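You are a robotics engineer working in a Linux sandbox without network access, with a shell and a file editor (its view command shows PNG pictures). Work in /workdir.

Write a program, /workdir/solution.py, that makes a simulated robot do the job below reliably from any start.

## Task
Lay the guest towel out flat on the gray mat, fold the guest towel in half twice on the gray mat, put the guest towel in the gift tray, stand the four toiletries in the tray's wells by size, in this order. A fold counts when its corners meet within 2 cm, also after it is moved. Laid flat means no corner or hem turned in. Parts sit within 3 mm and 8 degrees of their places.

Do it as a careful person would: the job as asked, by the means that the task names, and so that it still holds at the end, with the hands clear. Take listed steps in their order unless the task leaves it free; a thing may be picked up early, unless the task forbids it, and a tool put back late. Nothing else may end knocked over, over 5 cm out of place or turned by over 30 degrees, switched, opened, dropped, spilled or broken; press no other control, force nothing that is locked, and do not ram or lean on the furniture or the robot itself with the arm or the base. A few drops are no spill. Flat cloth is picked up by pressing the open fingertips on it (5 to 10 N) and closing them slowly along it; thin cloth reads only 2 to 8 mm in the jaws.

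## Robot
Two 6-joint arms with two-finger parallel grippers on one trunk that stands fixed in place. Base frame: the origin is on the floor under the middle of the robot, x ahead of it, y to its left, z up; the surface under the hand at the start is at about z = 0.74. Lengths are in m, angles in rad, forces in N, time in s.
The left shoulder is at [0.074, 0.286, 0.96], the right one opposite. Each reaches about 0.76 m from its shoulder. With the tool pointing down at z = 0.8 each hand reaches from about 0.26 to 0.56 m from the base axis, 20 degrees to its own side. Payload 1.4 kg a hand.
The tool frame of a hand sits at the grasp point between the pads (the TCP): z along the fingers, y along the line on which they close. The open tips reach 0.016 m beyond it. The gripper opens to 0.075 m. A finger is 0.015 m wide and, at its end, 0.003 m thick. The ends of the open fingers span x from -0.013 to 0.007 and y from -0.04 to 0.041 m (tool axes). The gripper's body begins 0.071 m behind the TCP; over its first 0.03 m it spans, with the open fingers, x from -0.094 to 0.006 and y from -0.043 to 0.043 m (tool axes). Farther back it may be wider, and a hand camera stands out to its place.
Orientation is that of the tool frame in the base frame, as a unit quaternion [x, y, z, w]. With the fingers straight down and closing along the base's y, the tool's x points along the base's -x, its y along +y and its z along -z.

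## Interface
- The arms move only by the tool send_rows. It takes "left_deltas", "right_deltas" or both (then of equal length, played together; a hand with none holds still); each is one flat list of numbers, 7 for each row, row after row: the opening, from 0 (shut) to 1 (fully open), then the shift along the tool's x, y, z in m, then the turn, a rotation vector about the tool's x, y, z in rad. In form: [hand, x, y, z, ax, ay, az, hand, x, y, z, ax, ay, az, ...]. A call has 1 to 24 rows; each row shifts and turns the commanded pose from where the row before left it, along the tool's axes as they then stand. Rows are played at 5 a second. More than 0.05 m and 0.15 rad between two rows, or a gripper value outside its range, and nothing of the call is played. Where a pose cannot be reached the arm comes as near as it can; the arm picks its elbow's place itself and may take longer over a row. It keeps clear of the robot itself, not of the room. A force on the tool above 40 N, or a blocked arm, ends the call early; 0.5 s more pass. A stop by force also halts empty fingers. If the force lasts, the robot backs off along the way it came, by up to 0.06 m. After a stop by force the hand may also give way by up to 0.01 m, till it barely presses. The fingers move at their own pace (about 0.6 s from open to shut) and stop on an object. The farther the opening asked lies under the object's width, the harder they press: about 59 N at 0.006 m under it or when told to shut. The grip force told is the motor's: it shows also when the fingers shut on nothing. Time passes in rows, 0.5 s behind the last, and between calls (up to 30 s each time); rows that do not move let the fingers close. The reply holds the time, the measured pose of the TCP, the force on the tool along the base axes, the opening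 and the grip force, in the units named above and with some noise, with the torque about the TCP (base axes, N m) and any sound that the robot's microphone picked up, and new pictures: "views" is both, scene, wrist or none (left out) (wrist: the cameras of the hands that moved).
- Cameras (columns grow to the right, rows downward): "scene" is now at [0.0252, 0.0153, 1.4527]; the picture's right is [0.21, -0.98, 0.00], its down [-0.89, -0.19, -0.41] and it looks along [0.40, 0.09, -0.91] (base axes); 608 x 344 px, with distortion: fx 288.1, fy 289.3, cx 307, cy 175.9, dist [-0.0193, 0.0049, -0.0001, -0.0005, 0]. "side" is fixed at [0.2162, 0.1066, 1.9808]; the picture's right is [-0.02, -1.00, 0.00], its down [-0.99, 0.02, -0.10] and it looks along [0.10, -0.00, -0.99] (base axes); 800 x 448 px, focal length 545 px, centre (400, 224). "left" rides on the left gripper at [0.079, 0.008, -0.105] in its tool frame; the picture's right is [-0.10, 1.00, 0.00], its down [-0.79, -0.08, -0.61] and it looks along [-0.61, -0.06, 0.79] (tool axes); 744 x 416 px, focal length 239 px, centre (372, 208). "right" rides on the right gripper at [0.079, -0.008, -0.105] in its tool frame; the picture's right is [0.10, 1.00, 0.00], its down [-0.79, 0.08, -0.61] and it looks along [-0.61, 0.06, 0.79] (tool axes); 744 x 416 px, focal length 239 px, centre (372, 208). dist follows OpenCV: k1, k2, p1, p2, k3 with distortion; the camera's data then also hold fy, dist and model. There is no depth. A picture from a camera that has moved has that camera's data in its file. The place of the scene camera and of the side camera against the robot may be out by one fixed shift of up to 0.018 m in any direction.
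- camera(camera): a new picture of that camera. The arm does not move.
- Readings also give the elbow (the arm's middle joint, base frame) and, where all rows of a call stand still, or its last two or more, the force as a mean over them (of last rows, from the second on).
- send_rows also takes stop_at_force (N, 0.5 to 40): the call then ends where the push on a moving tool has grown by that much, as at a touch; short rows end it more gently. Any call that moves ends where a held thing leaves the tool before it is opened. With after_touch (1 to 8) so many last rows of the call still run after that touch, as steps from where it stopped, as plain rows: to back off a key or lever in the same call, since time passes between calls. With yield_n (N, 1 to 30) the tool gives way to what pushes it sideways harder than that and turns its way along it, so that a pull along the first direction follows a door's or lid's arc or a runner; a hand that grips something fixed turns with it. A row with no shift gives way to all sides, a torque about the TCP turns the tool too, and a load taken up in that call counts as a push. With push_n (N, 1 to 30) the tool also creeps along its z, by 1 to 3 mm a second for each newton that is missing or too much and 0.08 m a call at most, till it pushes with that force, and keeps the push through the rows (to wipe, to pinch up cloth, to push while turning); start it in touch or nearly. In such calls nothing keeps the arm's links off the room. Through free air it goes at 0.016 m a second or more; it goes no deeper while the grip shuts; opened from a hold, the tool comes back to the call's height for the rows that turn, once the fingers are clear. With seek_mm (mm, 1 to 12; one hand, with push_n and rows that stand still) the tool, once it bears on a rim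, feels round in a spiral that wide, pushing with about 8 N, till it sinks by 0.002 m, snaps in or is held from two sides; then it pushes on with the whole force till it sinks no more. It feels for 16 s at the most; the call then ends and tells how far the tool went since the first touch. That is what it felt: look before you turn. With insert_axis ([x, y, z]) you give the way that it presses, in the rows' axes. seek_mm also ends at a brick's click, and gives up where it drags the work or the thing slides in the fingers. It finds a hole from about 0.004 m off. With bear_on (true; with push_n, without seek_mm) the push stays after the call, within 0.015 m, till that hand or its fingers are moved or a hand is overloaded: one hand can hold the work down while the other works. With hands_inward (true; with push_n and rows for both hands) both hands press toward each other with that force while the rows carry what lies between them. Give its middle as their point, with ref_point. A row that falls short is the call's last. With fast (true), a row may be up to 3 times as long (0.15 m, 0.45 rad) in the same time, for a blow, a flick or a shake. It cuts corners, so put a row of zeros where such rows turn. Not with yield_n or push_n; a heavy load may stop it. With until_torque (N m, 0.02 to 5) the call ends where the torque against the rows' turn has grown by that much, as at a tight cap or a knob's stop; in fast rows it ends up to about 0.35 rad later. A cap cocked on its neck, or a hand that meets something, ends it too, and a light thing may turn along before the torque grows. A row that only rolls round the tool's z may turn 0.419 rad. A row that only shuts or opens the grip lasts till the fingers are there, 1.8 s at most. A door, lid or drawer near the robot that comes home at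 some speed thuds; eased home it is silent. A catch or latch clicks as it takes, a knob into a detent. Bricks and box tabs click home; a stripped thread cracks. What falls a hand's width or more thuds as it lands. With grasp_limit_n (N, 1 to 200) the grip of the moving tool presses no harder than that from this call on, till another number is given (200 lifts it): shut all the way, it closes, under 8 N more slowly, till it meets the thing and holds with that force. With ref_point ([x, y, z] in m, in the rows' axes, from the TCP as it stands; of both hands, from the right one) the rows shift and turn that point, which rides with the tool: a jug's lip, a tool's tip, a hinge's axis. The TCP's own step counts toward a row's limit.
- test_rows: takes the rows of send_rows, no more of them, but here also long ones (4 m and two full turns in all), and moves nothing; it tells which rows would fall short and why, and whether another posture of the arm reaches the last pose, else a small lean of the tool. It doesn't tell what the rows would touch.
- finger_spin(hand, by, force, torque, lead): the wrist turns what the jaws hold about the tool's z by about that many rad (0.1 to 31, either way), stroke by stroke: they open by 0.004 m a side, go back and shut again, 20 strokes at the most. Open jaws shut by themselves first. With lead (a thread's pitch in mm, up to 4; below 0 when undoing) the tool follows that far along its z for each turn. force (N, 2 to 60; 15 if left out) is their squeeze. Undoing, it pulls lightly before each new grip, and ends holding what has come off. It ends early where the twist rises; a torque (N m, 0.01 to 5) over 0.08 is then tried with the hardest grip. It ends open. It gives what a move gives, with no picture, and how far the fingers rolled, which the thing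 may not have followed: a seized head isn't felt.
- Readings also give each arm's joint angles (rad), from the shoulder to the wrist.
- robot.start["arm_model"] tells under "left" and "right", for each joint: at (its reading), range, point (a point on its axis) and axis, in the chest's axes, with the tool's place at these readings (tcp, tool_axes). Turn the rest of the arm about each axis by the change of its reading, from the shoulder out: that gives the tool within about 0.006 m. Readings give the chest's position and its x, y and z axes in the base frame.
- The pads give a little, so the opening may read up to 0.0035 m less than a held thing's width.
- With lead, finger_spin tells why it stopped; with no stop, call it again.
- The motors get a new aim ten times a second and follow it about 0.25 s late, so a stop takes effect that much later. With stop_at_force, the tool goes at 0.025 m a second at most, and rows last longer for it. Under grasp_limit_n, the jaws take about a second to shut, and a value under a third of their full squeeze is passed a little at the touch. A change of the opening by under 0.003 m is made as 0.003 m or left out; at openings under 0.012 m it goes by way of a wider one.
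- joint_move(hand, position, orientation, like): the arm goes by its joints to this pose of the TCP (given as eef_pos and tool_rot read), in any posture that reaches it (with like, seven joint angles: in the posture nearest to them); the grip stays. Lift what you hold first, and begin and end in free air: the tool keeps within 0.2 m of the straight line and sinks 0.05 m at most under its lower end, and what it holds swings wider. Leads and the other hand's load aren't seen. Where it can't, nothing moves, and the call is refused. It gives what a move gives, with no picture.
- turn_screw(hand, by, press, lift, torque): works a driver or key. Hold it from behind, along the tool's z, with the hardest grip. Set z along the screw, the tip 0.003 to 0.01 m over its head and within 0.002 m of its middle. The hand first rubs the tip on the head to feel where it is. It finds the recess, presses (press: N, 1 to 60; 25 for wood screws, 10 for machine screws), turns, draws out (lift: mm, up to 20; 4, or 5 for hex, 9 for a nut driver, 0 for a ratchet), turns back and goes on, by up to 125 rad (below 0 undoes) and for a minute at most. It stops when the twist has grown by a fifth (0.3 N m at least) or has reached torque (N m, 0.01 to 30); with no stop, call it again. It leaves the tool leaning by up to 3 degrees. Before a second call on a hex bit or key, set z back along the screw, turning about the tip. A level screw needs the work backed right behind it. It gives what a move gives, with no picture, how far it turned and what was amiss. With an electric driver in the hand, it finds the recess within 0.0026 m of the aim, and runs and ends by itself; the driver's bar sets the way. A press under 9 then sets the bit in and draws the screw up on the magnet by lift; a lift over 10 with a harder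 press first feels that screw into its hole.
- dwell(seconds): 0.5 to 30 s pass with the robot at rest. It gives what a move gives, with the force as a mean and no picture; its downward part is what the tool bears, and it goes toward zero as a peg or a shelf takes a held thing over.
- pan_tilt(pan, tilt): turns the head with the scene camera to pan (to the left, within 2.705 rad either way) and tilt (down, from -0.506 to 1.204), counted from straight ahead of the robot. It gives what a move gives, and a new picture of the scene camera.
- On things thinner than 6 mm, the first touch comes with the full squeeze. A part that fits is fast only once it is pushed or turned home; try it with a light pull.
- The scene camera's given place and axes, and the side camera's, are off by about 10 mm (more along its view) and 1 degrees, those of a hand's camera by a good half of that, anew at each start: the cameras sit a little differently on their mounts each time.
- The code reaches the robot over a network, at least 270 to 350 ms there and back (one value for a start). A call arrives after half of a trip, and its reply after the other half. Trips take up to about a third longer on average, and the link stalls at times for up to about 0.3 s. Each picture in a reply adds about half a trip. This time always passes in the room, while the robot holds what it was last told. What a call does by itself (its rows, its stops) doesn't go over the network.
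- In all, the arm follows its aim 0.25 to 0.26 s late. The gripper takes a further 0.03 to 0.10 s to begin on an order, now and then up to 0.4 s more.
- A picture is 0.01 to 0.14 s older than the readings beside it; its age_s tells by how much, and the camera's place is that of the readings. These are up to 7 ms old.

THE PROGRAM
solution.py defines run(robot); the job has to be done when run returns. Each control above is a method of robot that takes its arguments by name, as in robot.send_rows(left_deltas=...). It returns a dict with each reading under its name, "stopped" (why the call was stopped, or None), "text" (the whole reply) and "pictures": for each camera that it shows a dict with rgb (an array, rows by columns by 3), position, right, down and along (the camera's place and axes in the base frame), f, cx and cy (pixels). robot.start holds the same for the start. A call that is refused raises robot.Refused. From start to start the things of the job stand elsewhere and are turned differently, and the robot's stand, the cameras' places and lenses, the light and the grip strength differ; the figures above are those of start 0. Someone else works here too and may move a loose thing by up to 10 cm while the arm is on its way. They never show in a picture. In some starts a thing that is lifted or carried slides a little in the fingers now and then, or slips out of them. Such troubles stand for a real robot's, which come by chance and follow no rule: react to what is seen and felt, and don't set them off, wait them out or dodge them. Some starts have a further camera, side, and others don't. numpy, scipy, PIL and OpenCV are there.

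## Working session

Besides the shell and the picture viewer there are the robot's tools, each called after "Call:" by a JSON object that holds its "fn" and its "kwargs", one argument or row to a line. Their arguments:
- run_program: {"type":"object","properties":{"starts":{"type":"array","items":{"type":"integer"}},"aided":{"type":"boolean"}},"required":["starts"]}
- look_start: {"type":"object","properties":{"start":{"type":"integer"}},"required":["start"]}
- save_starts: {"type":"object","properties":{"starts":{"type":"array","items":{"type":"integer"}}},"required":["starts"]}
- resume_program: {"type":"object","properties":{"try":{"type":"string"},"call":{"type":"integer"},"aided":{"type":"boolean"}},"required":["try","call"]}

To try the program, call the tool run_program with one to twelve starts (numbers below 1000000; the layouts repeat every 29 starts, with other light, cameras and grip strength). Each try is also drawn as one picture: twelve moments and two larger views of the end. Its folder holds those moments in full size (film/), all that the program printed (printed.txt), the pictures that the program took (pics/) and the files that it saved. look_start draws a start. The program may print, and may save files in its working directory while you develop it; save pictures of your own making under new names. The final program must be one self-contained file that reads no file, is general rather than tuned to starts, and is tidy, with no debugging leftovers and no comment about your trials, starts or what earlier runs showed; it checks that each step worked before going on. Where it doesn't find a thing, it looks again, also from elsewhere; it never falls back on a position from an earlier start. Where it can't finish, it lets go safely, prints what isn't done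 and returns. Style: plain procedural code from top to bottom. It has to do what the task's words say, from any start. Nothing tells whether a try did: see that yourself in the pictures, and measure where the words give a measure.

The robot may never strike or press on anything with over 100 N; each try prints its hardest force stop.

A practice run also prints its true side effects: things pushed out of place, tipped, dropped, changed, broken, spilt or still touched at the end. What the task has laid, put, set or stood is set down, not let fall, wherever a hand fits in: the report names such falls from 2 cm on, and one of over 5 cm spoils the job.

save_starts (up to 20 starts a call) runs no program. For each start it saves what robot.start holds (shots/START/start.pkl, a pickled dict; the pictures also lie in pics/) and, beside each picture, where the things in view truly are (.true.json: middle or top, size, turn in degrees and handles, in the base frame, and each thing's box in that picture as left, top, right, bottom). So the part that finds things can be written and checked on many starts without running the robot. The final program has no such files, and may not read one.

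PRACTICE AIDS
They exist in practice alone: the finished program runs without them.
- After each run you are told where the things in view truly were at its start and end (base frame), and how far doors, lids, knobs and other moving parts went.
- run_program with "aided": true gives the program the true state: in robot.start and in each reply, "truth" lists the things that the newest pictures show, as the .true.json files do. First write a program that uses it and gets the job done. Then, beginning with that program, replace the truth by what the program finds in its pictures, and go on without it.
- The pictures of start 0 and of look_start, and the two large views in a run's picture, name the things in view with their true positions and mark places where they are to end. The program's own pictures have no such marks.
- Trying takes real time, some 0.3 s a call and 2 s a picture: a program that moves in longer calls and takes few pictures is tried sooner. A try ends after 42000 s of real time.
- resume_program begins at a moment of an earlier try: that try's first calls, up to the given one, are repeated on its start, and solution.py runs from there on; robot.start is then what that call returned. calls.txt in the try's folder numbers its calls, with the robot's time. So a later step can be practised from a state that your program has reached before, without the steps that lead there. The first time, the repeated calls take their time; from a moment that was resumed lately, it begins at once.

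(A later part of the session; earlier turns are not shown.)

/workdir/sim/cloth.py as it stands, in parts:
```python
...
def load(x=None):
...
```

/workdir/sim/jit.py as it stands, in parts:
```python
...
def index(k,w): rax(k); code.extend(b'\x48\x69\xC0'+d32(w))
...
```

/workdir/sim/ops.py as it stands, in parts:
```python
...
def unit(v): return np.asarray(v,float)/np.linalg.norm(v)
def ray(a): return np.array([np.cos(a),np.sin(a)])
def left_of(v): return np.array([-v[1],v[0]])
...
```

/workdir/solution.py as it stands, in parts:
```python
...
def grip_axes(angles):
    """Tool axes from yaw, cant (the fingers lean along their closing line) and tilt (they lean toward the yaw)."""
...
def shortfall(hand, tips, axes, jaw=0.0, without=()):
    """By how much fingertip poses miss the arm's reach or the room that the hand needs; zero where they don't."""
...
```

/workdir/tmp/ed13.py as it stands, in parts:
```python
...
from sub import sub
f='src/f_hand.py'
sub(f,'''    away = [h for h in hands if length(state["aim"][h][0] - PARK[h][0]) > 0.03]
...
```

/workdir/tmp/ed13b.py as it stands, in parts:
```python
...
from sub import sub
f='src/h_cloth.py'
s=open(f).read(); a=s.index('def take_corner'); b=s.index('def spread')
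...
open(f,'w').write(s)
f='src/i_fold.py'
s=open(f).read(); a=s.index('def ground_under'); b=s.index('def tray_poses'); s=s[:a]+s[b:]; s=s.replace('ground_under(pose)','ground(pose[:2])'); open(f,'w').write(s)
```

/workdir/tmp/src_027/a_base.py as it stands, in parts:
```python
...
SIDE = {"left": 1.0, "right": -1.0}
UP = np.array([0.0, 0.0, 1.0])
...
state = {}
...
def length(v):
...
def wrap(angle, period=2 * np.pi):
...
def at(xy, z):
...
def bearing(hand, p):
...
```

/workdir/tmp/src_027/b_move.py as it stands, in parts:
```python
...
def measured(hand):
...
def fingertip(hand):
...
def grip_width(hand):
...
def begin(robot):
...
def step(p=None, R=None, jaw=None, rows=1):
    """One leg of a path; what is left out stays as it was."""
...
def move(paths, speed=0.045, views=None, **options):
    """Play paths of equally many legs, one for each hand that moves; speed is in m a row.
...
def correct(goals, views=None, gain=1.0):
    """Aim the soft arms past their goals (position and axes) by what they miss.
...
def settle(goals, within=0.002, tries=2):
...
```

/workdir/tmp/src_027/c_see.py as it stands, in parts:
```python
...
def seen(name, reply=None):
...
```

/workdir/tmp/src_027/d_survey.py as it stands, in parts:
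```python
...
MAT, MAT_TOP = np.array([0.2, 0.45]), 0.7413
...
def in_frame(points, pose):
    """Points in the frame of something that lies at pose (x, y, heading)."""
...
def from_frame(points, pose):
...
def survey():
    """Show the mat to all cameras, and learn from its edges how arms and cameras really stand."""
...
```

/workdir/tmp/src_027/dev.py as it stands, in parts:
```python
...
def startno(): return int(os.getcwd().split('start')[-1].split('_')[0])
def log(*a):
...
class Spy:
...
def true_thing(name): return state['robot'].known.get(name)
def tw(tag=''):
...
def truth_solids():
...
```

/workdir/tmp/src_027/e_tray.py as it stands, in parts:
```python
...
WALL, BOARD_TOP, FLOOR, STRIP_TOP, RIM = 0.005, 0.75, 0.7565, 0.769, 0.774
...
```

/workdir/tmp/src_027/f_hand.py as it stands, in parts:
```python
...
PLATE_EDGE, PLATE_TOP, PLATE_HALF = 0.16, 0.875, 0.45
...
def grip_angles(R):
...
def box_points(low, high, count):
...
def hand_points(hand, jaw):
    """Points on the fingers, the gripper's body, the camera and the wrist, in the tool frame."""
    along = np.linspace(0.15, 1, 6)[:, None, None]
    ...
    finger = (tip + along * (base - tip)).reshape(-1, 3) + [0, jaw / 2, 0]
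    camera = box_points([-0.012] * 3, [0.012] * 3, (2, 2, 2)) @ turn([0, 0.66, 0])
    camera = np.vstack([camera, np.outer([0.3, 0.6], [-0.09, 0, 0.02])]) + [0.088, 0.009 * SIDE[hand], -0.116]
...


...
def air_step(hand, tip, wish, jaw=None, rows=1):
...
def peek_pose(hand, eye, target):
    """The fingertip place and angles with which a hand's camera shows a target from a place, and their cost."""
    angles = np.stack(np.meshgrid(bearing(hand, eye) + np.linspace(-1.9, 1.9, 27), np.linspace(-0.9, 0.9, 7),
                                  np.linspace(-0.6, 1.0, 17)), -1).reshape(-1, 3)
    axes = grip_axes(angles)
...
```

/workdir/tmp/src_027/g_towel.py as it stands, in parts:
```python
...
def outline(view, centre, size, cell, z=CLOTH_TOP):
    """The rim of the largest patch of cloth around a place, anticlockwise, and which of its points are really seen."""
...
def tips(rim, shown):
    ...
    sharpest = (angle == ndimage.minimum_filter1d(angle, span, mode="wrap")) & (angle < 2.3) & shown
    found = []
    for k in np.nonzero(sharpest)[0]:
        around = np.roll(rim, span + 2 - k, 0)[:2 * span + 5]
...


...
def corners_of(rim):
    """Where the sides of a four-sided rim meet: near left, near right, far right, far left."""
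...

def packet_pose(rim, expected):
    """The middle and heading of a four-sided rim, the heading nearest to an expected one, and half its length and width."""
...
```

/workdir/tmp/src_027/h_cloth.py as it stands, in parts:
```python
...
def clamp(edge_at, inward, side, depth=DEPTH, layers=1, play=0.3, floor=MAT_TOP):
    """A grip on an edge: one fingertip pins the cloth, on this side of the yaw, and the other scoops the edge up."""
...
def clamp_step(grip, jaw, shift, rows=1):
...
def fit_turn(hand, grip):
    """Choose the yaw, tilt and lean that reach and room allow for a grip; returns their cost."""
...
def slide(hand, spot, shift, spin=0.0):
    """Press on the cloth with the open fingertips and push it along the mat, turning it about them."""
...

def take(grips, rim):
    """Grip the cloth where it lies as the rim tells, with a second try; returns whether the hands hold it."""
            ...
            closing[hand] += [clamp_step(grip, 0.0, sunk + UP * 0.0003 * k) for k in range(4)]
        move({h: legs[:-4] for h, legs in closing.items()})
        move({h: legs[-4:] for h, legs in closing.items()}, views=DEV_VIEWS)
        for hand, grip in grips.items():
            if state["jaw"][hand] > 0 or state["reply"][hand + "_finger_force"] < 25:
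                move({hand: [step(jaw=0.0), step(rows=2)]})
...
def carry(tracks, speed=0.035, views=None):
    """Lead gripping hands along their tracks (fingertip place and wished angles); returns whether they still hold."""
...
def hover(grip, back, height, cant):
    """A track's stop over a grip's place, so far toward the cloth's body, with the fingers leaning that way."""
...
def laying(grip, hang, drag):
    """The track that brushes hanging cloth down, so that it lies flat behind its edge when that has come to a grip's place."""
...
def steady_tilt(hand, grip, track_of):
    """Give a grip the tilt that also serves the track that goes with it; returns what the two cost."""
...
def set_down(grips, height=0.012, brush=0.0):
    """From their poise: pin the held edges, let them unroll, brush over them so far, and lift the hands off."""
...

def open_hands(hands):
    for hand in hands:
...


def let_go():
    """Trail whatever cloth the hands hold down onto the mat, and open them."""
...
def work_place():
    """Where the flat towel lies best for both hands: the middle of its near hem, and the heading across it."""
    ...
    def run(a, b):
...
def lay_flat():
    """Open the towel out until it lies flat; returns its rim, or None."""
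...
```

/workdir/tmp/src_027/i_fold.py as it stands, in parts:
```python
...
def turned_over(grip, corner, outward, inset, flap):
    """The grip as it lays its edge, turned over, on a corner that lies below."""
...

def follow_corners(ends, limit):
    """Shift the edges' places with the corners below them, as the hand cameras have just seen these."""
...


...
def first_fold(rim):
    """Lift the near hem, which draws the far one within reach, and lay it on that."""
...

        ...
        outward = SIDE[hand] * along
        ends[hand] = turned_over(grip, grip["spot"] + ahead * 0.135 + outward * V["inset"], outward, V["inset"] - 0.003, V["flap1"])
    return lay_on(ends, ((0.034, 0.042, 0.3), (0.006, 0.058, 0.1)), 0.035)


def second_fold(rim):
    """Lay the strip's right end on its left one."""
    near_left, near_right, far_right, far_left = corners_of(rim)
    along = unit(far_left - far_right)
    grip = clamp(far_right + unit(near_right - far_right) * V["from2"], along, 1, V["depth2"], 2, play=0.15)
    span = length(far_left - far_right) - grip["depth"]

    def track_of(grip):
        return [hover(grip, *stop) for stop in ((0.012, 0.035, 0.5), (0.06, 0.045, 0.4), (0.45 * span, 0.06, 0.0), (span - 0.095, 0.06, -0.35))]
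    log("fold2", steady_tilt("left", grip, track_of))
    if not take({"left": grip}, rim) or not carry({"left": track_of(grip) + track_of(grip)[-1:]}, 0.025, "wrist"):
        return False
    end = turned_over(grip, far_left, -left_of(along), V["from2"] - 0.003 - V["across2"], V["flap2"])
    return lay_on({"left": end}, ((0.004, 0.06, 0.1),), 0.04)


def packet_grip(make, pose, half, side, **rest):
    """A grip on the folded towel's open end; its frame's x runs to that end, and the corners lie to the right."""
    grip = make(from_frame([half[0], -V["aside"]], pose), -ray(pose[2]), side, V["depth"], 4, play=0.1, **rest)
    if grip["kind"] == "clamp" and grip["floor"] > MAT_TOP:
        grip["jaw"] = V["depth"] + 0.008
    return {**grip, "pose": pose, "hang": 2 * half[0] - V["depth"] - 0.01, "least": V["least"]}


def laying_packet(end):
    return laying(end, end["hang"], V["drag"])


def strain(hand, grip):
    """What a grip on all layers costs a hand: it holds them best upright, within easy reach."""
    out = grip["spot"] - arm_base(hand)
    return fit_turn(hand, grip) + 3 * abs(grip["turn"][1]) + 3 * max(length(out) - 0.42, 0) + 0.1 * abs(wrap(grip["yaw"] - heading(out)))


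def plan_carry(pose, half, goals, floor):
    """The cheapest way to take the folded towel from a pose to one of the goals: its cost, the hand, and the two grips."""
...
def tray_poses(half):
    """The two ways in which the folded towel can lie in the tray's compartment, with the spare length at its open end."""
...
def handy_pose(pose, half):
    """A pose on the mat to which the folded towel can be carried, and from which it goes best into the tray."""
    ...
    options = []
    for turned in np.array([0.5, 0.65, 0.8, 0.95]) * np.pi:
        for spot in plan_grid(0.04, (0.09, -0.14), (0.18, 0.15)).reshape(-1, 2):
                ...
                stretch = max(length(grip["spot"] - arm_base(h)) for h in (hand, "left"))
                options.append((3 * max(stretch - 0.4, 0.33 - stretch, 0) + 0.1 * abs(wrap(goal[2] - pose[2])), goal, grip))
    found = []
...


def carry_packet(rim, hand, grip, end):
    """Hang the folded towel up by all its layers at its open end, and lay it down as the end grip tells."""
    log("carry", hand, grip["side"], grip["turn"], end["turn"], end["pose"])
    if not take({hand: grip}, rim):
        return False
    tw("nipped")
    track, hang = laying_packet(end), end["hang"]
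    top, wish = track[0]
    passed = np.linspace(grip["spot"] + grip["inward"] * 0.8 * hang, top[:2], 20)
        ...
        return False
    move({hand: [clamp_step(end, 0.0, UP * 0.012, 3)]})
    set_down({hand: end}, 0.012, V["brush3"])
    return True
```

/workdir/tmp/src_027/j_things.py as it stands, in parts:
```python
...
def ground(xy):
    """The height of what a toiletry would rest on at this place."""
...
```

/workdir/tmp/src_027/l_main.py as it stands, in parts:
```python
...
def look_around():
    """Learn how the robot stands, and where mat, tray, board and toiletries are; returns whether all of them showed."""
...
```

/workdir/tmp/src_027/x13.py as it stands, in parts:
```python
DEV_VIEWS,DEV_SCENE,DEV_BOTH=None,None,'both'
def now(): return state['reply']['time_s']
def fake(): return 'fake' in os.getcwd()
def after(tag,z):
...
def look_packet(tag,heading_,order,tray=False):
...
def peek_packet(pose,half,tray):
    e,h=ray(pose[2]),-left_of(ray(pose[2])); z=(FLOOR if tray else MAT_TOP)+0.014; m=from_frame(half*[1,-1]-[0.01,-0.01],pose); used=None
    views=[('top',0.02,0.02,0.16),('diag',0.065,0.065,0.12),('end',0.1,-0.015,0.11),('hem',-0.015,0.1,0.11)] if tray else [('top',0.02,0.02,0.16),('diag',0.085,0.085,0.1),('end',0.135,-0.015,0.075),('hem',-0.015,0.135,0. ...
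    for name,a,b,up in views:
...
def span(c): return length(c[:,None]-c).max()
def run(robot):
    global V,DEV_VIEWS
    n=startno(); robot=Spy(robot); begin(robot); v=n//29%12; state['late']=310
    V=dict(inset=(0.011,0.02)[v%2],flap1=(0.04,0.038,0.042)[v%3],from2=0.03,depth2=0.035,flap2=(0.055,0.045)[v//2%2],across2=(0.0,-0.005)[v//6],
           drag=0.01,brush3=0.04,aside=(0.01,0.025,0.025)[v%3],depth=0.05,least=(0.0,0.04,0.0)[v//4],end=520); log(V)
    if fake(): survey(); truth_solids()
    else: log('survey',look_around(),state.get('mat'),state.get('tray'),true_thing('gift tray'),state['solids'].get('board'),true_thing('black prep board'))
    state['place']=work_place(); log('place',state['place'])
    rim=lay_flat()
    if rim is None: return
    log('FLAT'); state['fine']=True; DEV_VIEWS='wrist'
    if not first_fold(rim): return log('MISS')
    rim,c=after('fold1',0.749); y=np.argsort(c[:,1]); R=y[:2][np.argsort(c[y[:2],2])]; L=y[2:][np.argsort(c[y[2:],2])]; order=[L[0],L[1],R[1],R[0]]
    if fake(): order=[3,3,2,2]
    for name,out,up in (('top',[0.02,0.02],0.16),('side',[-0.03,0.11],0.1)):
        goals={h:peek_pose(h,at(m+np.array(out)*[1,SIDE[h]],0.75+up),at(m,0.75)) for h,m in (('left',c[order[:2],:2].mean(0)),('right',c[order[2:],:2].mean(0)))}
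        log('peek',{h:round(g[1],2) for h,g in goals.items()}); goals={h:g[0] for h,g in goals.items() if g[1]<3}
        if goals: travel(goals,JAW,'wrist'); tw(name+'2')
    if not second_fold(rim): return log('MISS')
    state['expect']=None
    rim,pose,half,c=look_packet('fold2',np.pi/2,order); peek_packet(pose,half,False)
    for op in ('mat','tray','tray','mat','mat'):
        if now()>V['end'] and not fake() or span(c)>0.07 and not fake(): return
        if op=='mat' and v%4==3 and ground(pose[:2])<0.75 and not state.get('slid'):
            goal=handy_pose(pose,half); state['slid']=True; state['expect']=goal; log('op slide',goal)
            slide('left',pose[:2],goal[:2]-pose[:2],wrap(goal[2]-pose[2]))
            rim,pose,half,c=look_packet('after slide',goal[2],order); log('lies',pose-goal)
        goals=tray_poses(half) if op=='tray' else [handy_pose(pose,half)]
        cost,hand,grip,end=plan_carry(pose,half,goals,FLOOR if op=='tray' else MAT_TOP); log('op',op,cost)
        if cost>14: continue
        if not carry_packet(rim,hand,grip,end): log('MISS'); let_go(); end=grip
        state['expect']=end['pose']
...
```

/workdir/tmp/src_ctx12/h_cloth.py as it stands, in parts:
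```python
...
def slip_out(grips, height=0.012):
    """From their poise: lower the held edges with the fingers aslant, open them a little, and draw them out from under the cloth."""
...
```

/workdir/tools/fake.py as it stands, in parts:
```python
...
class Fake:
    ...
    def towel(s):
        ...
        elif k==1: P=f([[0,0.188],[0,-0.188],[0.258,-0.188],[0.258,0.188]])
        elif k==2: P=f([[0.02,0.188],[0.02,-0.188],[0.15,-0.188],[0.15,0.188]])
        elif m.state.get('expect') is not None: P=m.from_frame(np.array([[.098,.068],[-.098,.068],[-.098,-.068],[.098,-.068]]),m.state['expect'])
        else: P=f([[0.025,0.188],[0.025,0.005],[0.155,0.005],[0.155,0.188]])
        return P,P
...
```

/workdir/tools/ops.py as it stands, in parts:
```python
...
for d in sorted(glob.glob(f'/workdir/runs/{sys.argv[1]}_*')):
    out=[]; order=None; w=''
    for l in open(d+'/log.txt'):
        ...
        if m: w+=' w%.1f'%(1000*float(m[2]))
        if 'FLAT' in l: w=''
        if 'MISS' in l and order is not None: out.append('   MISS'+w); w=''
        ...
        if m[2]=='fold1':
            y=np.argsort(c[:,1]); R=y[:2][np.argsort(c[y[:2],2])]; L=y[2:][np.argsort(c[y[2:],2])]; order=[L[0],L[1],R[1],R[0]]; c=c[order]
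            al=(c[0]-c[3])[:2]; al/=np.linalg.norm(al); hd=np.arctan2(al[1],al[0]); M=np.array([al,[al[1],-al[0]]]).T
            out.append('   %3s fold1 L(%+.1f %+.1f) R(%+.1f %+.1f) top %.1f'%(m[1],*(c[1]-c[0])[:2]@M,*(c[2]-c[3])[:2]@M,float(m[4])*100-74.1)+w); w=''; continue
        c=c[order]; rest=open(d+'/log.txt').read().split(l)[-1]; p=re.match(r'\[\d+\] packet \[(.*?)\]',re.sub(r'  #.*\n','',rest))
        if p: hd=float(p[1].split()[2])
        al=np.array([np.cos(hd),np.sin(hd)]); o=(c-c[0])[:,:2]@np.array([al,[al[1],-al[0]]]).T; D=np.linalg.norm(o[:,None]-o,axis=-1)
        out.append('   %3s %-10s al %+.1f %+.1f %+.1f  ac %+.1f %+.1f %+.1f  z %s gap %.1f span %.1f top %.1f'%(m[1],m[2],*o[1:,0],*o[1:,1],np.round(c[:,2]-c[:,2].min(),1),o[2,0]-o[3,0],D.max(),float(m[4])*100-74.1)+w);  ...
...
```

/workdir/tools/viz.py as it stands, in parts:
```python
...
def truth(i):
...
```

```bash
cd /workdir; cat tools/sub.py; python - <<'E'
import re
def sub(f,a,b):
    s=open(f).read(); assert s.count(a)==1,(f,a,s.count(a)); open(f,'w').write(s.replace(a,b))
sub('src/f_hand.py','box_points([-0.012] * 3, [0.012] * 3, (2, 2, 2))','box_points([-0.012, -0.012, -0.018], [0.018, 0.012, 0.012], (2, 2, 2))')
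sub('src/f_hand.py','''    angles = np.stack(np.meshgrid(bearing(hand, eye) + np.linspace''','''    eye = at(eye, max(eye[2], (PLATE_TOP + 0.05) * (eye[0] < PLATE_EDGE + 0.06)))
    angles = np.stack(np.meshgrid(bearing(hand, eye) + np.linspace''')
f='src/h_cloth.py'
sub(f,'''        move({h: legs[:-4] for h, legs in closing.items()})
        move({h: legs[-4:] for h, legs in closing.items()}, views=DEV_VIEWS)
''','''        move({h: legs[:-4] for h, legs in closing.items()}, grasp_limit_n=200)
        move({h: legs[-4:] for h, legs in closing.items()}, views=DEV_VIEWS, grasp_limit_n=squeeze)
''')
sub(f,'def take(grips, rim):','def take(grips, rim, squeeze=200):')
sub(f,'"_finger_force"] < 25:','"_finger_force"] < min(25, 0.6 * squeeze):')
sub(f,'''def open_hands(hands):''','''def slip_out(hand, end, drop, slope):
    """Lower the slanted fingers so far, loosen them, and draw them out from under the edge that they hold."""
    p, out, jaw = state["aim"][hand][0] - UP * drop, at(-end["inward"], slope), end["rise"] + 0.01
    log("slip", fingertip(hand) - at(end["spot"], end["floor"]), grip_angles(measured(hand)[1]), grip_width(hand))
    move({hand: [step(p, rows=3), step(p + UP * 0.003, jaw=jaw, rows=2), step(rows=2)]}, views=DEV_VIEWS)
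    tw("opened")
    p = p + UP * 0.003 + out * (end["depth"] + 0.015)
    move({hand: [step(p, rows=6), step(p + UP * 0.05, rows=2)]})


def open_hands(hands):''')
f='src/g_towel.py'
sub(f,'''def packet_pose(rim''','''def edge_near(view, guess, ahead, outward, z):
    """Like corner_near, for a corner that is hidden: by the hem that runs up to it."""
    rim, shown = outline(view, guess - outward * 0.04, 0.09, 0.0015, z)
    a, b = ((rim[shown] - guess) @ np.column_stack([ahead, outward])).T if rim is not None else np.zeros((2, 0))
    on = (np.abs(a) < 0.035) & (np.abs(b + 0.047) < 0.035)
    if on.sum() < 12:
        return None
    a, b = a[on], b[on]
    slope = ((a - a.mean()) * (b - b.mean())).sum() / (((b - b.mean()) ** 2).sum() + 0.002)
    return guess + ahead * np.median(a - slope * b)


def packet_pose(rim''')
f='src/i_fold.py'
sub(f,'''def follow_corners(ends, limit):''','''def follow_edge(hand, end):
    """Shift an edge's place with the hem below it, as the slanted hand's camera has just seen that."""
    corner = edge_near(seen(hand), end["corner"], -end["inward"], end["outward"], MAT_TOP + 0.003)
    log("edge", end["corner"], corner, fingertip(hand))
    tw("hover")
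    if corner is not None:
        end.update(spot=end["spot"] + corner - end["corner"], corner=corner)


def follow_corners(ends, limit):''')
sub(f,'''outward, V["inset"] - 0.003, V["flap1"])''','''outward, V["inset"] - 0.003 - SIDE[hand] * V["pre"][hand], V["flap1"])''')
s=open(f).read()
a=s.index('def second_fold'); b=s.index('def packet_grip')
s=s[:a]+'''def second_fold(rim):
    """Lay the strip's right end on its left one. The fingers roll over with it, so that its two layers stay together."""
    near_left, near_right, far_right, far_left = corners_of(rim)
    along = unit(far_left - far_right)
    grip = clamp(far_right + unit(near_right - far_right) * V["from2"], along, 1, V["depth2"], 2, play=0.15)
    span, cant = length(far_left - far_right) - grip["depth"], V["cant2"]

    def track_of(grip):
        return [hover(grip, *stop) for stop in ((0.012, 0.035, 0.5), (0.06, 0.045, 0.4), (0.45 * span, 0.06, 0.0),
                                                (span - 0.085, 0.06, -0.35), (span - 0.035, 0.035, -cant))]
    log("fold2", steady_tilt("left", grip, track_of))
    track = track_of(grip)[:-1]
    if not take({"left": grip}, rim, V["squeeze"]) or not carry({"left": track + track[-1:]}, 0.025, "wrist"):
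        return False
    end = turned_over(grip, far_left, -left_of(along), V["from2"] - 0.003 - V["across2"], V["flap2"])
    follow_corners({"left": end}, 0.05)
    fit_turn("left", end)
    end["turn"][2] = 0.0
    if not carry({"left": [hover(end, 0.006, 0.045, cant)] * 2}, 0.015, "wrist"):
        return False
    follow_edge("left", end)
    move({"left": [air_step("left", *hover(end, 0.0, 0.027, cant), rows=3)]})
    for k in range(3):
        goal = air_step("left", *hover(end, 0.0, 0.027, cant))[:2]
        if k and length(goal[0] - measured("left")[0]) < 0.003 or not correct({"left": goal}, "wrist"):
            break
        follow_edge("left", end)
    tw("held2")
    slip_out("left", end, 0.011, 0.15)
    return True


'''+s[b:]
a=s.index('def laying_packet'); b=s.index('def strain')
s=s[:a]+'''def laying_packet(end):
    track = laying(end, end["hang"], V["drag"])
    if V["cant3"]:
        track = track[:2] + [hover(end, end["hang"] + V["drag"] - 0.08, end["hang"] - 0.05, 0.7 * V["cant3"]), hover(end, 0.0, 0.03, V["cant3"])]
    return track


'''+s[b:]
a=s.index('    found = []\n    for cost, goal, grip in sorted'); b=s.index('def carry_packet')
s=s[:a]+'''    found = [(cost + strain(hand, grip), goal) for cost, goal, grip in sorted(options, key=lambda option: option[0])[:12]]
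    log("handy", [(round(float(c), 2), g) for c, g in found[:4]])
    return min(found, key=lambda option: option[0], default=(0, pose))[1]


'''+s[b:]
s=s.replace('''+ 0.1 * abs(wrap(goal[2] - pose[2])), goal, grip))''','''+ 0.1 * abs(wrap(goal[2] - pose[2])) + 0.5 * length(goal[:2] - pose[:2]), goal, grip))''')
s=s.replace('''    if not take({hand: grip}, rim):
        return False
    tw("nipped")''','''    if not take({hand: grip}, rim, V["squeeze"]):
        return False
    tw("nipped")''')
s=s.replace('''    move({hand: [clamp_step(end, 0.0, UP * 0.012, 3)]})
    set_down({hand: end}, 0.012, V["brush3"])
''','''    if V["cant3"]:
        settle({hand: air_step(hand, *track[-1])[:2]}, 0.004, 1)
        slip_out(hand, end, 0.013, 0.45)
        return True
    move({hand: [clamp_step(end, 0.0, UP * 0.012, 3)]})
    set_down({hand: end}, 0.012, V["brush3"])
''')
open(f,'w').write(s)
s=open('src/x13.py').read()
s=s[:s.index('def run(robot)')]
s=s.replace("if tray else [('top',0.02,0.02,0.16),('diag',0.085,0.085,0.1),('end',0.135,-0.015,0.075),('hem',-0.015,0.135,0.075)]","[:2] if tray else [('top',0.02,0.02,0.16),('diag',0.085,0.085,0.1)]")
s+='''def run(robot):
    global V,DEV_VIEWS
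    n=startno(); robot=Spy(robot); begin(robot); v=n//29%12; state['late']=270
    V=dict(cant2=(1.0,0.65)[v%2],pre=dict(left=0.004,right=(0.004,0.012)[v//2%2]),squeeze=(200,12,12)[v//4],from2=(0.03,0.03,0.018)[v//4],cant3=(0,0.75,0.75)[v%3],
           inset=0.02,flap1=0.038,depth2=0.035,flap2=0.038,across2=0.0,drag=0.01,brush3=0.04,aside=0.02,depth=0.05,least=0.0,end=430); log(V)
    if fake(): survey(); truth_solids()
    else: log('survey',look_around(),state.get('mat'),state.get('tray'),true_thing('gift tray'),state['solids'].get('board'),true_thing('black prep board'))
    state['place']=work_place(); log('place',state['place'])
    rim=lay_flat()
    if rim is None: return
    log('FLAT'); state['fine']=True; DEV_VIEWS='wrist'
    if not first_fold(rim): return log('MISS')
    rim,c=after('fold1',0.749); y=np.argsort(c[:,1]); R=y[:2][np.argsort(c[y[:2],2])]; L=y[2:][np.argsort(c[y[2:],2])]; order=[L[0],L[1],R[1],R[0]]
    if fake(): order=[3,3,2,2]
    if not second_fold(rim): return log('MISS')
    state['expect']=None
    rim,pose,half,c=look_packet('fold2',np.pi/2,order); peek_packet(pose,half,False)
    for op in range(2):
        if now()>V['end'] and not fake() or span(c)>0.07 and not fake(): return
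        cost,hand,grip,end=plan_carry(pose,half,tray_poses(half),FLOOR); log('op tray',cost)
        if cost>1.2 and not op:
            goal=handy_pose(pose,half); state['expect']=goal; log('op slide',goal)
            slide('left',pose[:2],goal[:2]-pose[:2],wrap(goal[2]-pose[2]))
            rim,pose,half,c=look_packet('after slide',goal[2],order); log('lies',pose-goal)
            cost,hand,grip,end=plan_carry(pose,half,tray_poses(half),FLOOR); log('op tray',cost)
        if cost>14: return
        if not carry_packet(rim,hand,grip,end): log('MISS'); let_go(); end=grip
        state['expect']=end['pose']
        rim,pose,half,c=look_packet('after tray',end['pose'][2],order,ground(end['pose'][:2])>0.75); log('lies',in_frame(pose,end['pose']),wrap(pose[2]-end['pose'][2]))
        peek_packet(pose,half,ground(pose[:2])>0.75)
'''
open('src/x14.py','w').write(s)
E
tools/build.sh a_base b_move c_see d_survey e_tray f_hand g_towel h_cloth i_fold j_things k_wells l_main dev x14; python tools/undef.py; sed -n 60,100p tools/fake.py; python - <<'E'
L=[3,22,21,13,10,1,12,25,28,15,18,2]
print([1740+29*v+l for v,l in enumerate(L)])
E
```

```text
def sub(f,a,b):
    s=open(f).read(); assert s.count(a)==1,(f,a,s.count(a)); open(f,'w').write(s.replace(a,b))
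2262 solution.py
undefined set() unused {'__getattr__', '__init__', 'note', 'restore', 'stand_toiletries', 'rec', 'SLANT', 'next_job', 'peel'}
                assert np.linalg.norm(row[1:4])<=0.05*lim+1e-9 and np.linalg.norm(row[4:])<=0.15*lim+1e-9
                p=p+R@row[1:4];R=R@Rot.from_rotvec(row[4:]).as_matrix()
                bad=min(bad,s.m.reach_margin(h,p,R)); room=min(room,s.m.clearance(p+s.m.hand_points(h,row[0]*0.075)@R.T).min())
            if bad<0 or room<0: print('  call',s.k,h,'margin',round(float(bad),3),'room',round(float(room),3),p.round(3),s.m.joint_angles(h,p,R)[0].round(1))
            if 'push_n' in k: p=p+R[:,2]*(0.7445-p[2]-0.016*R[2,2])/R[2,2]; s.held=True
            r[h+'_eef_pos']=p.tolist();r[h+'_tool_rot']=Rot.from_matrix(R).as_quat().tolist();r[h+'_grip_width']=max(0.005,row[0]*0.075)
        if s.held and 'push_n' not in k and row[0]>0.1 and all(r[h+'_grip_width']>0.01 for h in('left','right')) and s.shut: s.held=False; s.releases+=1
        s.shut=any(r[h+'_grip_width']<0.01 for h in('left','right'))
        r['time_s']+=len(rows)*0.2+0.9
        return s.done(r,{'wrist':hs,'scene':['scene'],'both':hs+['scene']}.get(k.get('views'),[]))
for n in map(int,sys.argv[1:]):
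    d=f'/workdir/tmp/fake_start{n}'; os.system(f'rm -rf {d}; mkdir -p {d}/pics'); os.chdir(d); t0=time.time()
    sp=importlib.util.spec_from_file_location('sol','/workdir/solution.py');m=importlib.util.module_from_spec(sp);sp.loader.exec_module(m)
    f=Fake(n,m); m.run(f); print(n,'ok sim',round(f.r['time_s']),'calls',f.k,'real',round(time.time()-t0)); sys.stdout.flush(); os.system('grep -E "${PAT:-MISS}" log.txt | grep -v TOWEL | grep -v "^  #" | head -20')
[1743, 1791, 1819, 1840, 1866, 1886, 1926, 1968, 2000, 2016, 2048, 2061]
```

```bash
cd /workdir; (PAT='MISS|op |slip|edge|fold2' timeout 500 python tools/fake.py 1743 1819 > tmp/f1.txt 2>&1 &  PAT='MISS|op |slip|edge|fold2' timeout 500 python tools/fake.py 1791 2016 > tmp/f2.txt 2>&1; wait); cut -c1-170 tmp/f1.txt tmp/f2.txt
```

```text
  call 60 left margin -0.449 room 0.024 [0.376 0.543 0.836] [-0.8  1.4  0.2  2.   1.  -0.9]
1743 ok sim 207 calls 79 real 7
[121] fold2 0.178
[141] edge [0.4035 0.5171] [0.4035 0.5186] [0.3765 0.4731 0.7935]
[145] edge [0.4035 0.5186] [0.4035 0.5187] [0.3765 0.4807 0.7755]
[145] slip [-0.    -0.     0.027] [-0.0013 -0.76    0.1   ] 0.005
[153] peek top left 0 0.56 [-1.3376 -0.     -0.1   ]
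[160] op tray 1.045840838928903
[200] peek top right 0 0.29 [ 2.3208 -0.     -0.1   ]
[207] op tray inf
1819 ok sim 291 calls 104 real 11
  call 72 right margin 0.047 room -0.001 [0.326 0.201 0.756] [ 1.3  1.3  0.9  0.6  2.1 -0.4]
  call 76 right margin -0.047 room 0.15 [ 0.431 -0.012  1.001] [0.6 0.6 1.  1.3 1.6 1.4]
  call 81 right margin -0.644 room 0.045 [ 0.636 -0.068  0.869] [0.3 1.3 0.2 1.5 1.6 1.8]
1791 ok sim 224 calls 84 real 8
[121] fold2 0.0
[141] edge [0.4032 0.4567] [0.4032 0.4564] [0.3765 0.4125 0.7935]
[145] edge [0.4032 0.4564] [0.4032 0.4565] [0.3765 0.4182 0.7755]
[145] slip [ 0.     -0.0001  0.027 ] [ 0.007 -0.65   0.   ] 0.005
[153] peek top left 0 0.42 [-1.4672 -0.     -0.1   ]
[160] op tray 2.7252718497649226
[160] op slide [0.3849 0.1703 2.9871]
[177] op tray 2.6931377085938273
[209] slip [-0.   -0.    0.03] [-1.527  0.11  -0.   ] 0.005
[217] peek top right 0 1.29 [ 2.1925 -0.6     0.    ]
[224] op tray inf
  call 60 left margin -0.249 room 0.028 [0.415 0.609 0.838] [-0.8  1.4  0.2  1.8  1.1 -0.8]
  call 72 left margin 0.173 room -0.001 [0.396 0.562 0.756] [-0.8  1.3  0.8  1.4  1.  -0.8]
  call 88 left margin 0.115 room -0.015 [0.449 0.098 0.757] [ 0.5  0.6  2.3 -0.3  1.8  1.9]
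  call 89 left margin 0.138 room -0.007 [0.452 0.098 0.759] [ 0.5  0.6  2.3 -0.4  1.8  1.9]
  call 90 left margin 0.138 room -0.006 [0.452 0.098 0.759] [ 0.5  0.6  2.3 -0.4  1.8  1.9]
2016 ok sim 262 calls 100 real 10
[122] fold2 0.1776289923765897
[142] edge [0.4341 0.5849] [0.4341 0.5866] [0.4188 0.541  0.7935]
[146] edge [0.4341 0.5866] [0.4341 0.5868] [0.4188 0.5487 0.7755]
[146] slip [-0.     -0.0002  0.027 ] [-0.0061 -0.49    0.18  ] 0.005
[154] peek top left 0 0.65 [-1.2553 -0.     -0.1   ]
[161] op tray 1.6550736248141948
[161] op slide [0.3754 0.5004 1.5714]
[175] op tray 1.316961043121192
[214] peek top left 0 0.19 [ 0.0363 -0.     -0.1   ]
[220] op tray 1.294318222276247
[256] peek top left 0 0.19 [ 0.0363 -0.     -0.1   ]
```

```bash
cd /workdir; cat > tmp/cm.py <<'E'
import sys,pickle,importlib.util,numpy as np
sp=importlib.util.spec_from_file_location('sol','/workdir/solution.py');m=importlib.util.module_from_spec(sp);sp.loader.exec_module(m)
class R: start=pickle.load(open('/workdir/shots/0/start.pkl','rb'))
m.begin(R)
for tilt in (0,0.2,0.4):
  print('tilt',tilt,'max cant incl. 5 cm pull-out; rows x, cols y=.25...55')
  for x in (0.33,0.37,0.41,0.45):
    row=[]
    for y in np.arange(0.25,0.56,0.05):
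        c=np.arange(0,1.2,0.05); A=m.grip_axes(np.c_[0*c,-c,tilt+0*c])
        ok=(m.shortfall('left',np.array([x,y,0.7645]),A,0.016)==0)&(m.shortfall('left',np.array([x,y+0.05,0.775]),A,0.016)==0)
        row.append(c[ok].max() if ok.any() else -1)
    print(x,np.round(row,2))
E
python tmp/cm.py; grep -h "^\[[0-9]*\] place \[0" runs/02[67]_*/log.txt | cut -c1-50 | tr '\n' ' '
```

```text
tilt 0 max cant incl. 5 cm pull-out; rows x, cols y=.25...55
0.33 [1.05 1.05 0.95 0.8  0.65 0.55 0.4 ]
0.37 [1.05 1.05 0.9  0.75 0.6  0.45 0.3 ]
0.41 [1.05 1.   0.8  0.65 0.5  0.35 0.15]
0.45 [ 1.05  0.85  0.7   0.5   0.35  0.15 -1.  ]
tilt 0.2 max cant incl. 5 cm pull-out; rows x, cols y=.25...55
0.33 [1.05 1.05 1.05 0.95 0.8  0.65 0.5 ]
0.37 [1.05 1.05 1.05 0.95 0.75 0.6  0.45]
0.41 [1.05 1.05 1.05 0.9  0.7  0.55 0.35]
0.45 [1.05 1.05 0.95 0.8  0.6  0.4  0.2 ]
tilt 0.4 max cant incl. 5 cm pull-out; rows x, cols y=.25...55
0.33 [1.   1.   1.   1.   0.95 0.8  0.65]
0.37 [1.   1.   1.   1.   0.95 0.8  0.6 ]
0.41 [1.   1.   1.   1.   0.9  0.75 0.55]
0.45 [1.   1.   1.   1.   0.85 0.65 0.4 ]
[14] place [0.2838 0.4051 0.0084] [14] place [0.2834 0.3973 0.0028] [14] place [0.255  0.3959 0.    ] [14] place [0.2544 0.2756 0.004 ] [14] place [0.2549 0.3082 0.0013] 
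```

```bash
cd /workdir; cat > tmp/cm2.py <<'E'
import sys,os,pickle,importlib.util,numpy as np
sys.path.insert(0,'/workdir/tools'); import viz
os.makedirs('/workdir/tmp/x_start0',exist_ok=True); os.chdir('/workdir/tmp/x_start0')
sp=importlib.util.spec_from_file_location('sol','/workdir/solution.py');m=importlib.util.module_from_spec(sp);sp.loader.exec_module(m)
def load(n):
    class R: start=pickle.load(open(f'/workdir/shots/{n}/start.pkl','rb')); known=viz.truth(n)
    m.begin(R); m.state['mat']=np.array([*R.known['gray mat_top']['top'][:2],0.0]); m.truth_solids(); m.state['place']=m.work_place(); return m.state['place']
if __name__=='__main__':
  for n in range(29):
    P=load(n); out=[]
    for way in (1,-1):
        row=[]
        for draw in (0,0.05,0.1):
            tip=np.array([P[0]+0.137-0.035,P[1]+way*(0.188-0.038-draw),0.7645]); best=-1
            for tilt in (0,0.2):
                c=np.arange(0,1.05,0.05); A=m.grip_axes(np.c_[0*c,-way*c,tilt+0*c])
                ok=(m.shortfall('left',tip,A,0.016)==0)&(m.shortfall('left',tip+[0,way*0.05,0.011],A,0.016)==0)
                row.append(c[ok].max() if ok.any() else -1)
        g=m.clamp(np.array([P[0]+0.137-0.035,P[1]-way*0.188]),np.array([0,way*1.0]),way,0.035,2,play=0.15); c=m.fit_turn('left',g)
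        out.append(' '.join('%4.2f/%4.2f'%(row[k],row[k+1]) for k in (0,2,4))+' pick tilt %.2f'%g['turn'][1])
    print('%2d'%n,P[:2].round(2),' | '.join(out))
E
python tmp/cm2.py
```

```text
 0 [0.26 0.25] 0.75/0.95 0.95/1.00 1.00/1.00 pick tilt 0.00 | 0.45/0.65 0.60/0.80 0.75/0.95 pick tilt 0.00
 1 [0.26 0.37] 0.40/0.55 0.55/0.75 0.70/0.90 pick tilt 0.00 | 0.85/0.90 1.00/0.95 1.00/1.00 pick tilt 0.00
 2 [0.26 0.33] 0.55/0.70 0.70/0.85 0.85/1.00 pick tilt 0.00 | 0.70/0.80 0.85/1.00 1.00/1.00 pick tilt 0.00
 3 [0.26 0.33] 0.55/0.70 0.70/0.85 0.85/1.00 pick tilt 0.00 | 0.70/0.75 0.85/0.85 1.00/1.00 pick tilt 0.00
 4 [0.26 0.34] 0.50/0.65 0.65/0.80 0.80/0.95 pick tilt 0.00 | 0.75/0.85 0.90/0.95 1.00/1.00 pick tilt 0.00
 5 [0.26 0.35] 0.45/0.65 0.60/0.80 0.75/0.95 pick tilt 0.00 | 0.75/0.70 0.95/0.80 1.00/1.00 pick tilt 0.00
 6 [0.28 0.3 ] 0.55/0.75 0.70/0.90 0.85/1.00 pick tilt 0.00 | 0.55/0.70 0.70/0.75 0.85/1.00 pick tilt 0.00
 7 [0.26 0.25] 0.75/0.95 0.95/1.00 1.00/1.00 pick tilt 0.00 | 0.45/0.65 0.60/0.80 0.75/0.95 pick tilt 0.00
 8 [0.26 0.35] 0.45/0.65 0.60/0.80 0.75/0.95 pick tilt 0.00 | 0.75/0.70 0.95/0.80 1.00/1.00 pick tilt 0.00
 9 [0.26 0.25] 0.75/0.95 0.95/1.00 1.00/1.00 pick tilt 0.00 | 0.45/0.65 0.60/0.80 0.75/0.95 pick tilt 0.00
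10 [0.26 0.42] 0.25/0.40 0.40/0.55 0.55/0.75 pick tilt 0.00 | 0.75/0.75 0.85/0.85 1.00/1.00 pick tilt 0.05
11 [0.28 0.3 ] 0.55/0.75 0.70/0.90 0.85/1.00 pick tilt 0.00 | 0.55/0.30 0.70/0.45 0.85/0.75 pick tilt 0.00
12 [0.26 0.37] 0.40/0.55 0.55/0.75 0.70/0.90 pick tilt 0.00 | 0.75/0.70 0.85/0.80 1.00/1.00 pick tilt 0.00
13 [0.26 0.31] 0.60/0.75 0.75/0.90 0.90/1.00 pick tilt 0.00 | 0.65/0.70 0.80/0.80 0.95/1.00 pick tilt 0.00
14 [0.26 0.35] 0.45/0.65 0.60/0.80 0.75/0.95 pick tilt 0.00 | 0.75/0.70 0.95/0.80 1.00/1.00 pick tilt 0.00
15 [0.28 0.41] 0.20/0.40 0.35/0.55 0.50/0.70 pick tilt 0.00 | 0.75/0.70 0.85/0.75 1.00/1.00 pick tilt 0.10
16 [0.26 0.25] 0.75/0.95 0.95/1.00 1.00/1.00 pick tilt 0.00 | 0.45/0.65 0.60/0.80 0.75/0.95 pick tilt 0.00
17 [0.28 0.3 ] 0.55/0.75 0.70/0.90 0.85/1.00 pick tilt 0.00 | 0.55/0.75 0.70/0.90 0.85/1.00 pick tilt 0.00
18 [0.28 0.39] 0.25/0.45 0.45/0.60 0.60/0.80 pick tilt 0.00 | 0.75/0.70 0.85/0.80 1.00/1.00 pick tilt 0.00
19 [0.28 0.31] 0.50/0.70 0.70/0.90 0.85/1.00 pick tilt 0.00 | 0.60/0.80 0.75/0.95 0.90/1.00 pick tilt 0.00
20 [0.28 0.3 ] 0.55/0.75 0.70/0.90 0.85/1.00 pick tilt 0.00 | 0.55/0.70 0.70/0.75 0.85/1.00 pick tilt 0.00
21 [0.28 0.41] 0.20/0.40 0.35/0.55 0.50/0.70 pick tilt 0.00 | 0.75/0.80 0.85/0.90 1.00/1.00 pick tilt 0.10
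22 [0.26 0.28] 0.70/0.85 0.85/1.00 1.00/1.00 pick tilt 0.00 | 0.55/0.75 0.70/0.90 0.85/1.00 pick tilt 0.00
23 [0.26 0.31] 0.60/0.75 0.75/0.90 0.90/1.00 pick tilt 0.00 | 0.65/0.70 0.80/0.80 0.95/1.00 pick tilt 0.00
24 [0.26 0.42] 0.25/0.40 0.40/0.55 0.55/0.75 pick tilt 0.00 | 0.75/0.70 0.85/0.80 1.00/1.00 pick tilt 0.05
25 [0.26 0.42] 0.25/0.40 0.40/0.55 0.55/0.75 pick tilt 0.00 | 0.80/0.85 0.85/0.95 1.00/1.00 pick tilt 0.05
26 [0.26 0.32] 0.55/0.75 0.70/0.90 0.85/1.00 pick tilt 0.00 | 0.70/0.75 0.85/0.85 1.00/1.00 pick tilt 0.00
27 [0.26 0.35] 0.45/0.65 0.60/0.80 0.75/0.95 pick tilt 0.00 | 0.75/0.70 0.95/0.80 1.00/1.00 pick tilt 0.00
28 [0.26 0.4 ] 0.30/0.50 0.45/0.65 0.60/0.80 pick tilt 0.00 | 0.75/0.75 0.85/0.85 1.00/1.00 pick tilt 0.00
```

```bash
cd /workdir; python - <<'E'
import sys; sys.path.insert(0,'tools')
from sub import sub
f='src/i_fold.py'
s=open(f).read()
a=s.index('def second_fold'); b=s.index('def packet_grip')
s=s[:a]+'''def slant_for(hand, end, height, slope, most):
    """The largest cant with which a hand can set an edge down and slip out from under it."""
    cants = np.arange(most, 0.25, -0.05)
    tip, (yaw, _, tilt) = hover(end, 0.0, height, 0.0)
    axes = grip_axes(np.column_stack([np.full(len(cants), yaw), end["side"] * cants, np.full(len(cants), tilt)]))
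    lack = sum(shortfall(hand, tip + at(-end["inward"], slope) * out, axes, 0.02) for out in (0.0, 0.5 * end["depth"], end["depth"] + 0.015))
    return cants[lack.argmin()]


def second_fold(rim):
    """Lay the strip's one end on its other. The fingers roll over with it, so that its two layers stay together."""
    way, draw = V["way"], V["draw"]
    near_stays, near_moves, moves, stays = corners_of(rim)[[0, 1, 2, 3] if way > 0 else [1, 0, 3, 2]]
    along = unit(stays - moves)
    grip = clamp(moves + unit(near_moves - moves) * V["from2"], along, way, V["depth2"], 2, play=0.15)
    span = length(stays - moves) - grip["depth"] - draw

    def track_of(grip):
        up = ((0.0, draw + 0.04, 0.3), (0.06, draw + 0.035, 0.1)) if draw else ((0.06, 0.045, 0.4),)
        return [hover(grip, *stop) for stop in ((0.012, 0.035, 0.5), *up, (0.5 * span, 0.06 + 0.2 * draw, 0.0), (span - 0.085, 0.06, -0.35))]
    log("fold2", steady_tilt("left", grip, track_of))
    track = track_of(grip)
    if not take({"left": grip}, rim, V["squeeze"]) or not carry({"left": track + track[-1:]}, 0.025, "wrist"):
        return False
    end = turned_over(grip, stays - along * draw, -way * left_of(along), V["from2"] - 0.003 - V["across2"], V["flap2"])
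    follow_corners({"left": end}, 0.06)
    end["turn"] = np.array([grip["turn"][0], grip["turn"][1], 0.0])
    cant = slant_for("left", end, 0.016, 0.15, V["cant2"])
    if not carry({"left": [hover(end, 0.006, 0.045, cant)] * 2}, 0.015, "wrist"):
        return False
    follow_edge("left", end)
    cant = slant_for("left", end, 0.016, 0.15, cant)
    move({"left": [air_step("left", *hover(end, 0.0, 0.027, cant), rows=3)]})
    for k in range(3):
        goal = air_step("left", *hover(end, 0.0, 0.027, cant))[:2]
        if k and length(goal[0] - measured("left")[0]) < 0.003 or not correct({"left": goal}, "wrist"):
            break
        follow_edge("left", end)
    tw("held2")
    slip_out("left", end, 0.011, 0.15)
    return True


'''+s[b:]
open(f,'w').write(s)
sub(f,'''V["pre"][hand], V["flap1"])''','''V["pre"][hand], V["flap1"][hand])''')
sub(f,'''[half[0], -V["aside"]]''','''[half[0], -V["way"] * V["aside"]]''')
sub(f,'''for turned in np.array([0.5, 0.65, 0.8, 0.95]) * np.pi:''','''for turned in V["way"] * np.array([0.5, 0.65, 0.8, 0.95]) * np.pi:''')
sub(f,'''    track = laying(end, end["hang"], V["drag"])
    if V["cant3"]:
        track = track[:2] + [hover(end, end["hang"] + V["drag"] - 0.08, end["hang"] - 0.05, 0.7 * V["cant3"]), hover(end, 0.0, 0.03, V["cant3"])]
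''','''    track = laying(end, end["hang"], V["drag"])
    if end.get("cant"):
        track = track[:2] + [hover(end, end["hang"] + V["drag"] - 0.08, end["hang"] - 0.05, 0.7 * end["cant"]), hover(end, 0.0, 0.03, end["cant"])]
''')
sub(f,'''    track, hang = laying_packet(end), end["hang"]
''','''    if V["cant3"]:
        end["turn"][2] = 0.0
        end["cant"] = slant_for(hand, end, 0.017, 0.45, V["cant3"])
    track, hang = laying_packet(end), end["hang"]
''')
f='src/x14.py'
sub(f,"e,h=ray(pose[2]),-left_of(ray(pose[2]));","e,h=ray(pose[2]),-V['way']*left_of(ray(pose[2]));")
sub(f,"from_frame(half*[1,-1]-[0.01,-0.01],pose)","from_frame((half-0.01)*[1,-V['way']],pose)")
s=open(f).read(); a=s.index("    V=dict("); b=s.index("    if fake(): survey")
s=s[:a]+'''    way=1 if v%4==3 else -1
    V=dict(way=way,draw=(0.0,0.08,0.08,0.08)[v%4],cant2=1.0,pre=dict(left=0.006,right=0.008) if way>0 else dict(left=-0.005*(v%4==2),right=0.0),squeeze=(200,12,12)[v//4],from2=(0.03,0.03,0.02)[v//4],cant3=(0,0.75,0.75)[v%3],
           inset=0.02,flap1=dict(left=0.038+0.002*way,right=0.038-0.002*way),depth2=0.035,flap2=0.038,across2=0.0,drag=0.01,brush3=0.04,aside=0.02,depth=0.05,least=0.0,end=430); log(V)
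'''+s[b:]
s=s.replace("order=[L[0],L[1],R[1],R[0]]","order=[L[0],L[1],R[1],R[0]][::way]").replace("look_packet('fold2',np.pi/2,order)","look_packet('fold2',way*np.pi/2,order)")
open(f,'w').write(s)
f='tools/ops.py'
sub(f,"order=None; w=''","order=None; w=''; way=-1 if \"'way': -1\" in open(d+'/log.txt').read() else 1")
sub(f,"order=[L[0],L[1],R[1],R[0]];","order=[L[0],L[1],R[1],R[0]][::way];")
sub(f,"M=np.array([al,[al[1],-al[0]]]).T","M=np.array([al,[way*al[1],-way*al[0]]]).T")
sub(f,"@np.array([al,[al[1],-al[0]]]).T","@np.array([al,[way*al[1],-way*al[0]]]).T")
sub(f,"fold1 L(%+.1f %+.1f) R(%+.1f %+.1f)","fold1 stays(%+.1f %+.1f) moves(%+.1f %+.1f)")
sub(f,"        if 'FLAT' in l","        m=re.match(r'\\[\\d+\\] slip \\[.*?\\] \\[(.*?)\\]',l)\n        if m: w+=' cant%.2f'%abs(float(m[1].split()[1]))\n        if 'FLAT' in l")
sub(f,"if p: hd=","if p and m[2]!='held2': hd=")
s=open('tools/fake.py').read()
s=s.replace("elif k==2: P=f([[0.02,0.188],[0.02,-0.188],[0.15,-0.188],[0.15,0.188]])","elif k==2: P=f([[0.02,0.188],[0.02,-0.188],[0.15,-0.188],[0.15,0.188]])-[0,m.V['way']*m.V['draw']*(s.held and s.shut)]")
s=s.replace("else: P=f([[0.025,0.188],[0.025,0.005],[0.155,0.005],[0.155,0.188]])","else: P=f((np.array([[0.025,0.188],[0.025,0.005],[0.155,0.005],[0.155,0.188]])-[0,m.V['draw']])*[1,m.V['way']])[::m.V['way']]")
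open('tools/fake.py','w').write(s)
E
tools/build.sh a_base b_move c_see d_survey e_tray f_hand g_towel h_cloth i_fold j_things k_wells l_main dev x14; python tools/undef.py
(PAT='MISS|op |slip|fold2' timeout 500 python tools/fake.py 1743 1819 1866 > tmp/f1.txt 2>&1 &  PAT='MISS|op |slip|fold2' timeout 500 python tools/fake.py 1791 1840 2016 > tmp/f2.txt 2>&1; wait); cut -c1-170 tmp/f1.txt tmp/f2.txt
```

```text
2277 solution.py
undefined set() unused {'__getattr__', 'stand_toiletries', 'note', 'restore', 'next_job', 'peel', 'SLANT', 'rec', '__init__'}
  call 60 left margin -0.028 room 0.014 [0.376 0.12  0.836] [0.7 1.1 1.  1.6 2.1 0.8]
1743 ok sim 219 calls 84 real 9
[121] fold2 0.0
[145] slip [0.     0.0011 0.027 ] [-0.0013  0.7     0.    ] 0.005
[153] peek top left 0 0.14 [ 1.4605 -0.     -0.1   ]
[159] op tray 1.4589718724488194
[159] op slide [ 0.345   0.2711 -2.0419]
[174] op tray 1.3851279886479837
[213] peek top right 0 0.09 [ 0.0342 -0.     -0.1   ]
[219] op tray inf
1819 ok sim 295 calls 104 real 11
  call 72 left margin 0.913 room -0.001 [0.414 0.294 0.756] [ 0.3  0.6  2.1  0.1  2.1 -0.3]
  call 80 left margin -0.354 room 0.029 [ 0.516 -0.043  0.871] [0.7 1.3 0.2 1.4 1.9 0.6]
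1866 ok sim 216 calls 83 real 8
[122] fold2 0.1
[146] slip [-0.     -0.0001  0.027 ] [-0.0039  0.7     0.1   ] 0.005
[154] peek top left 0 0.07 [ 1.5326 -0.     -0.1   ]
[160] op tray inf
[160] op slide [ 0.425   0.3602 -2.0425]
[175] op tray 2.316012630340633
[201] slip [-0.    0.    0.03] [-0.0349  0.14    0.38  ] 0.005
[209] peek top right 0 0.89 [ 2.3678 -0.3     0.    ]
[216] op tray 29.423710065359344
  call 60 left margin -0.025 room 0.018 [0.376 0.139 0.836] [0.7 1.  1.1 1.6 2.1 0.8]
  call 87 right margin 0.921 room -0.014 [ 0.478 -0.066  0.757] [ 0.7  0.8  1.8  0.1  1.9 -1. ]
  call 88 right margin 1.094 room -0.006 [ 0.48  -0.066  0.759] [ 0.7  0.8  1.8 -0.   2.  -1. ]
  call 89 right margin 1.094 room -0.005 [ 0.48  -0.066  0.759] [ 0.7  0.8  1.8 -0.   2.  -1. ]
1791 ok sim 253 calls 98 real 10
[121] fold2 0.0
[145] slip [-0.      0.0004  0.027 ] [ 0.007  0.75  -0.   ] 0.005
[153] peek top left 0 0.1 [ 1.5059 -0.     -0.1   ]
[159] op tray 2.020250285100056
[159] op slide [ 0.3449  0.1702 -2.0394]
[175] op tray 1.3704865887781867
[201] slip [-0.   -0.    0.03] [-1.4556  0.75   -0.1   ] 0.005
[209] peek top right 0 0.19 [ 1.1684 -0.     -0.1   ]
[215] op tray 1.4118738237591462
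[239] slip [-0.   -0.    0.03] [ 1.5708 -0.75    0.15  ] 0.005
[247] peek top right 0 0.19 [ 1.1684 -0.     -0.1   ]
  call 60 left margin -0.003 room 0.023 [0.377 0.442 0.835] [-0.6  1.   1.1  1.5  1.  -0.8]
1840 ok sim 205 calls 79 real 8
[121] fold2 0.0
[145] slip [-0.     -0.0002  0.027 ] [-0.0066 -0.8    -0.    ] 0.005
[153] peek top left 0 0.35 [-1.5599 -0.     -0.1   ]
[160] op tray 1.17657072612368
[199] peek top right 0 0.26 [ 1.8839 -0.     -0.1   ]
[205] op tray inf
2016 ok sim 206 calls 79 real 8
[122] fold2 0.12500000000000003
[146] slip [-0.     -0.0002  0.027 ] [-0.0061  0.9     0.15  ] 0.005
[154] peek top left 0 0.07 [ 1.5529 -0.     -0.1   ]
[160] op tray 0.5584865306815797
[199] peek top left 0.03 0.42 [-2.1619 -0.     -0.3   ]
[206] op tray inf
```

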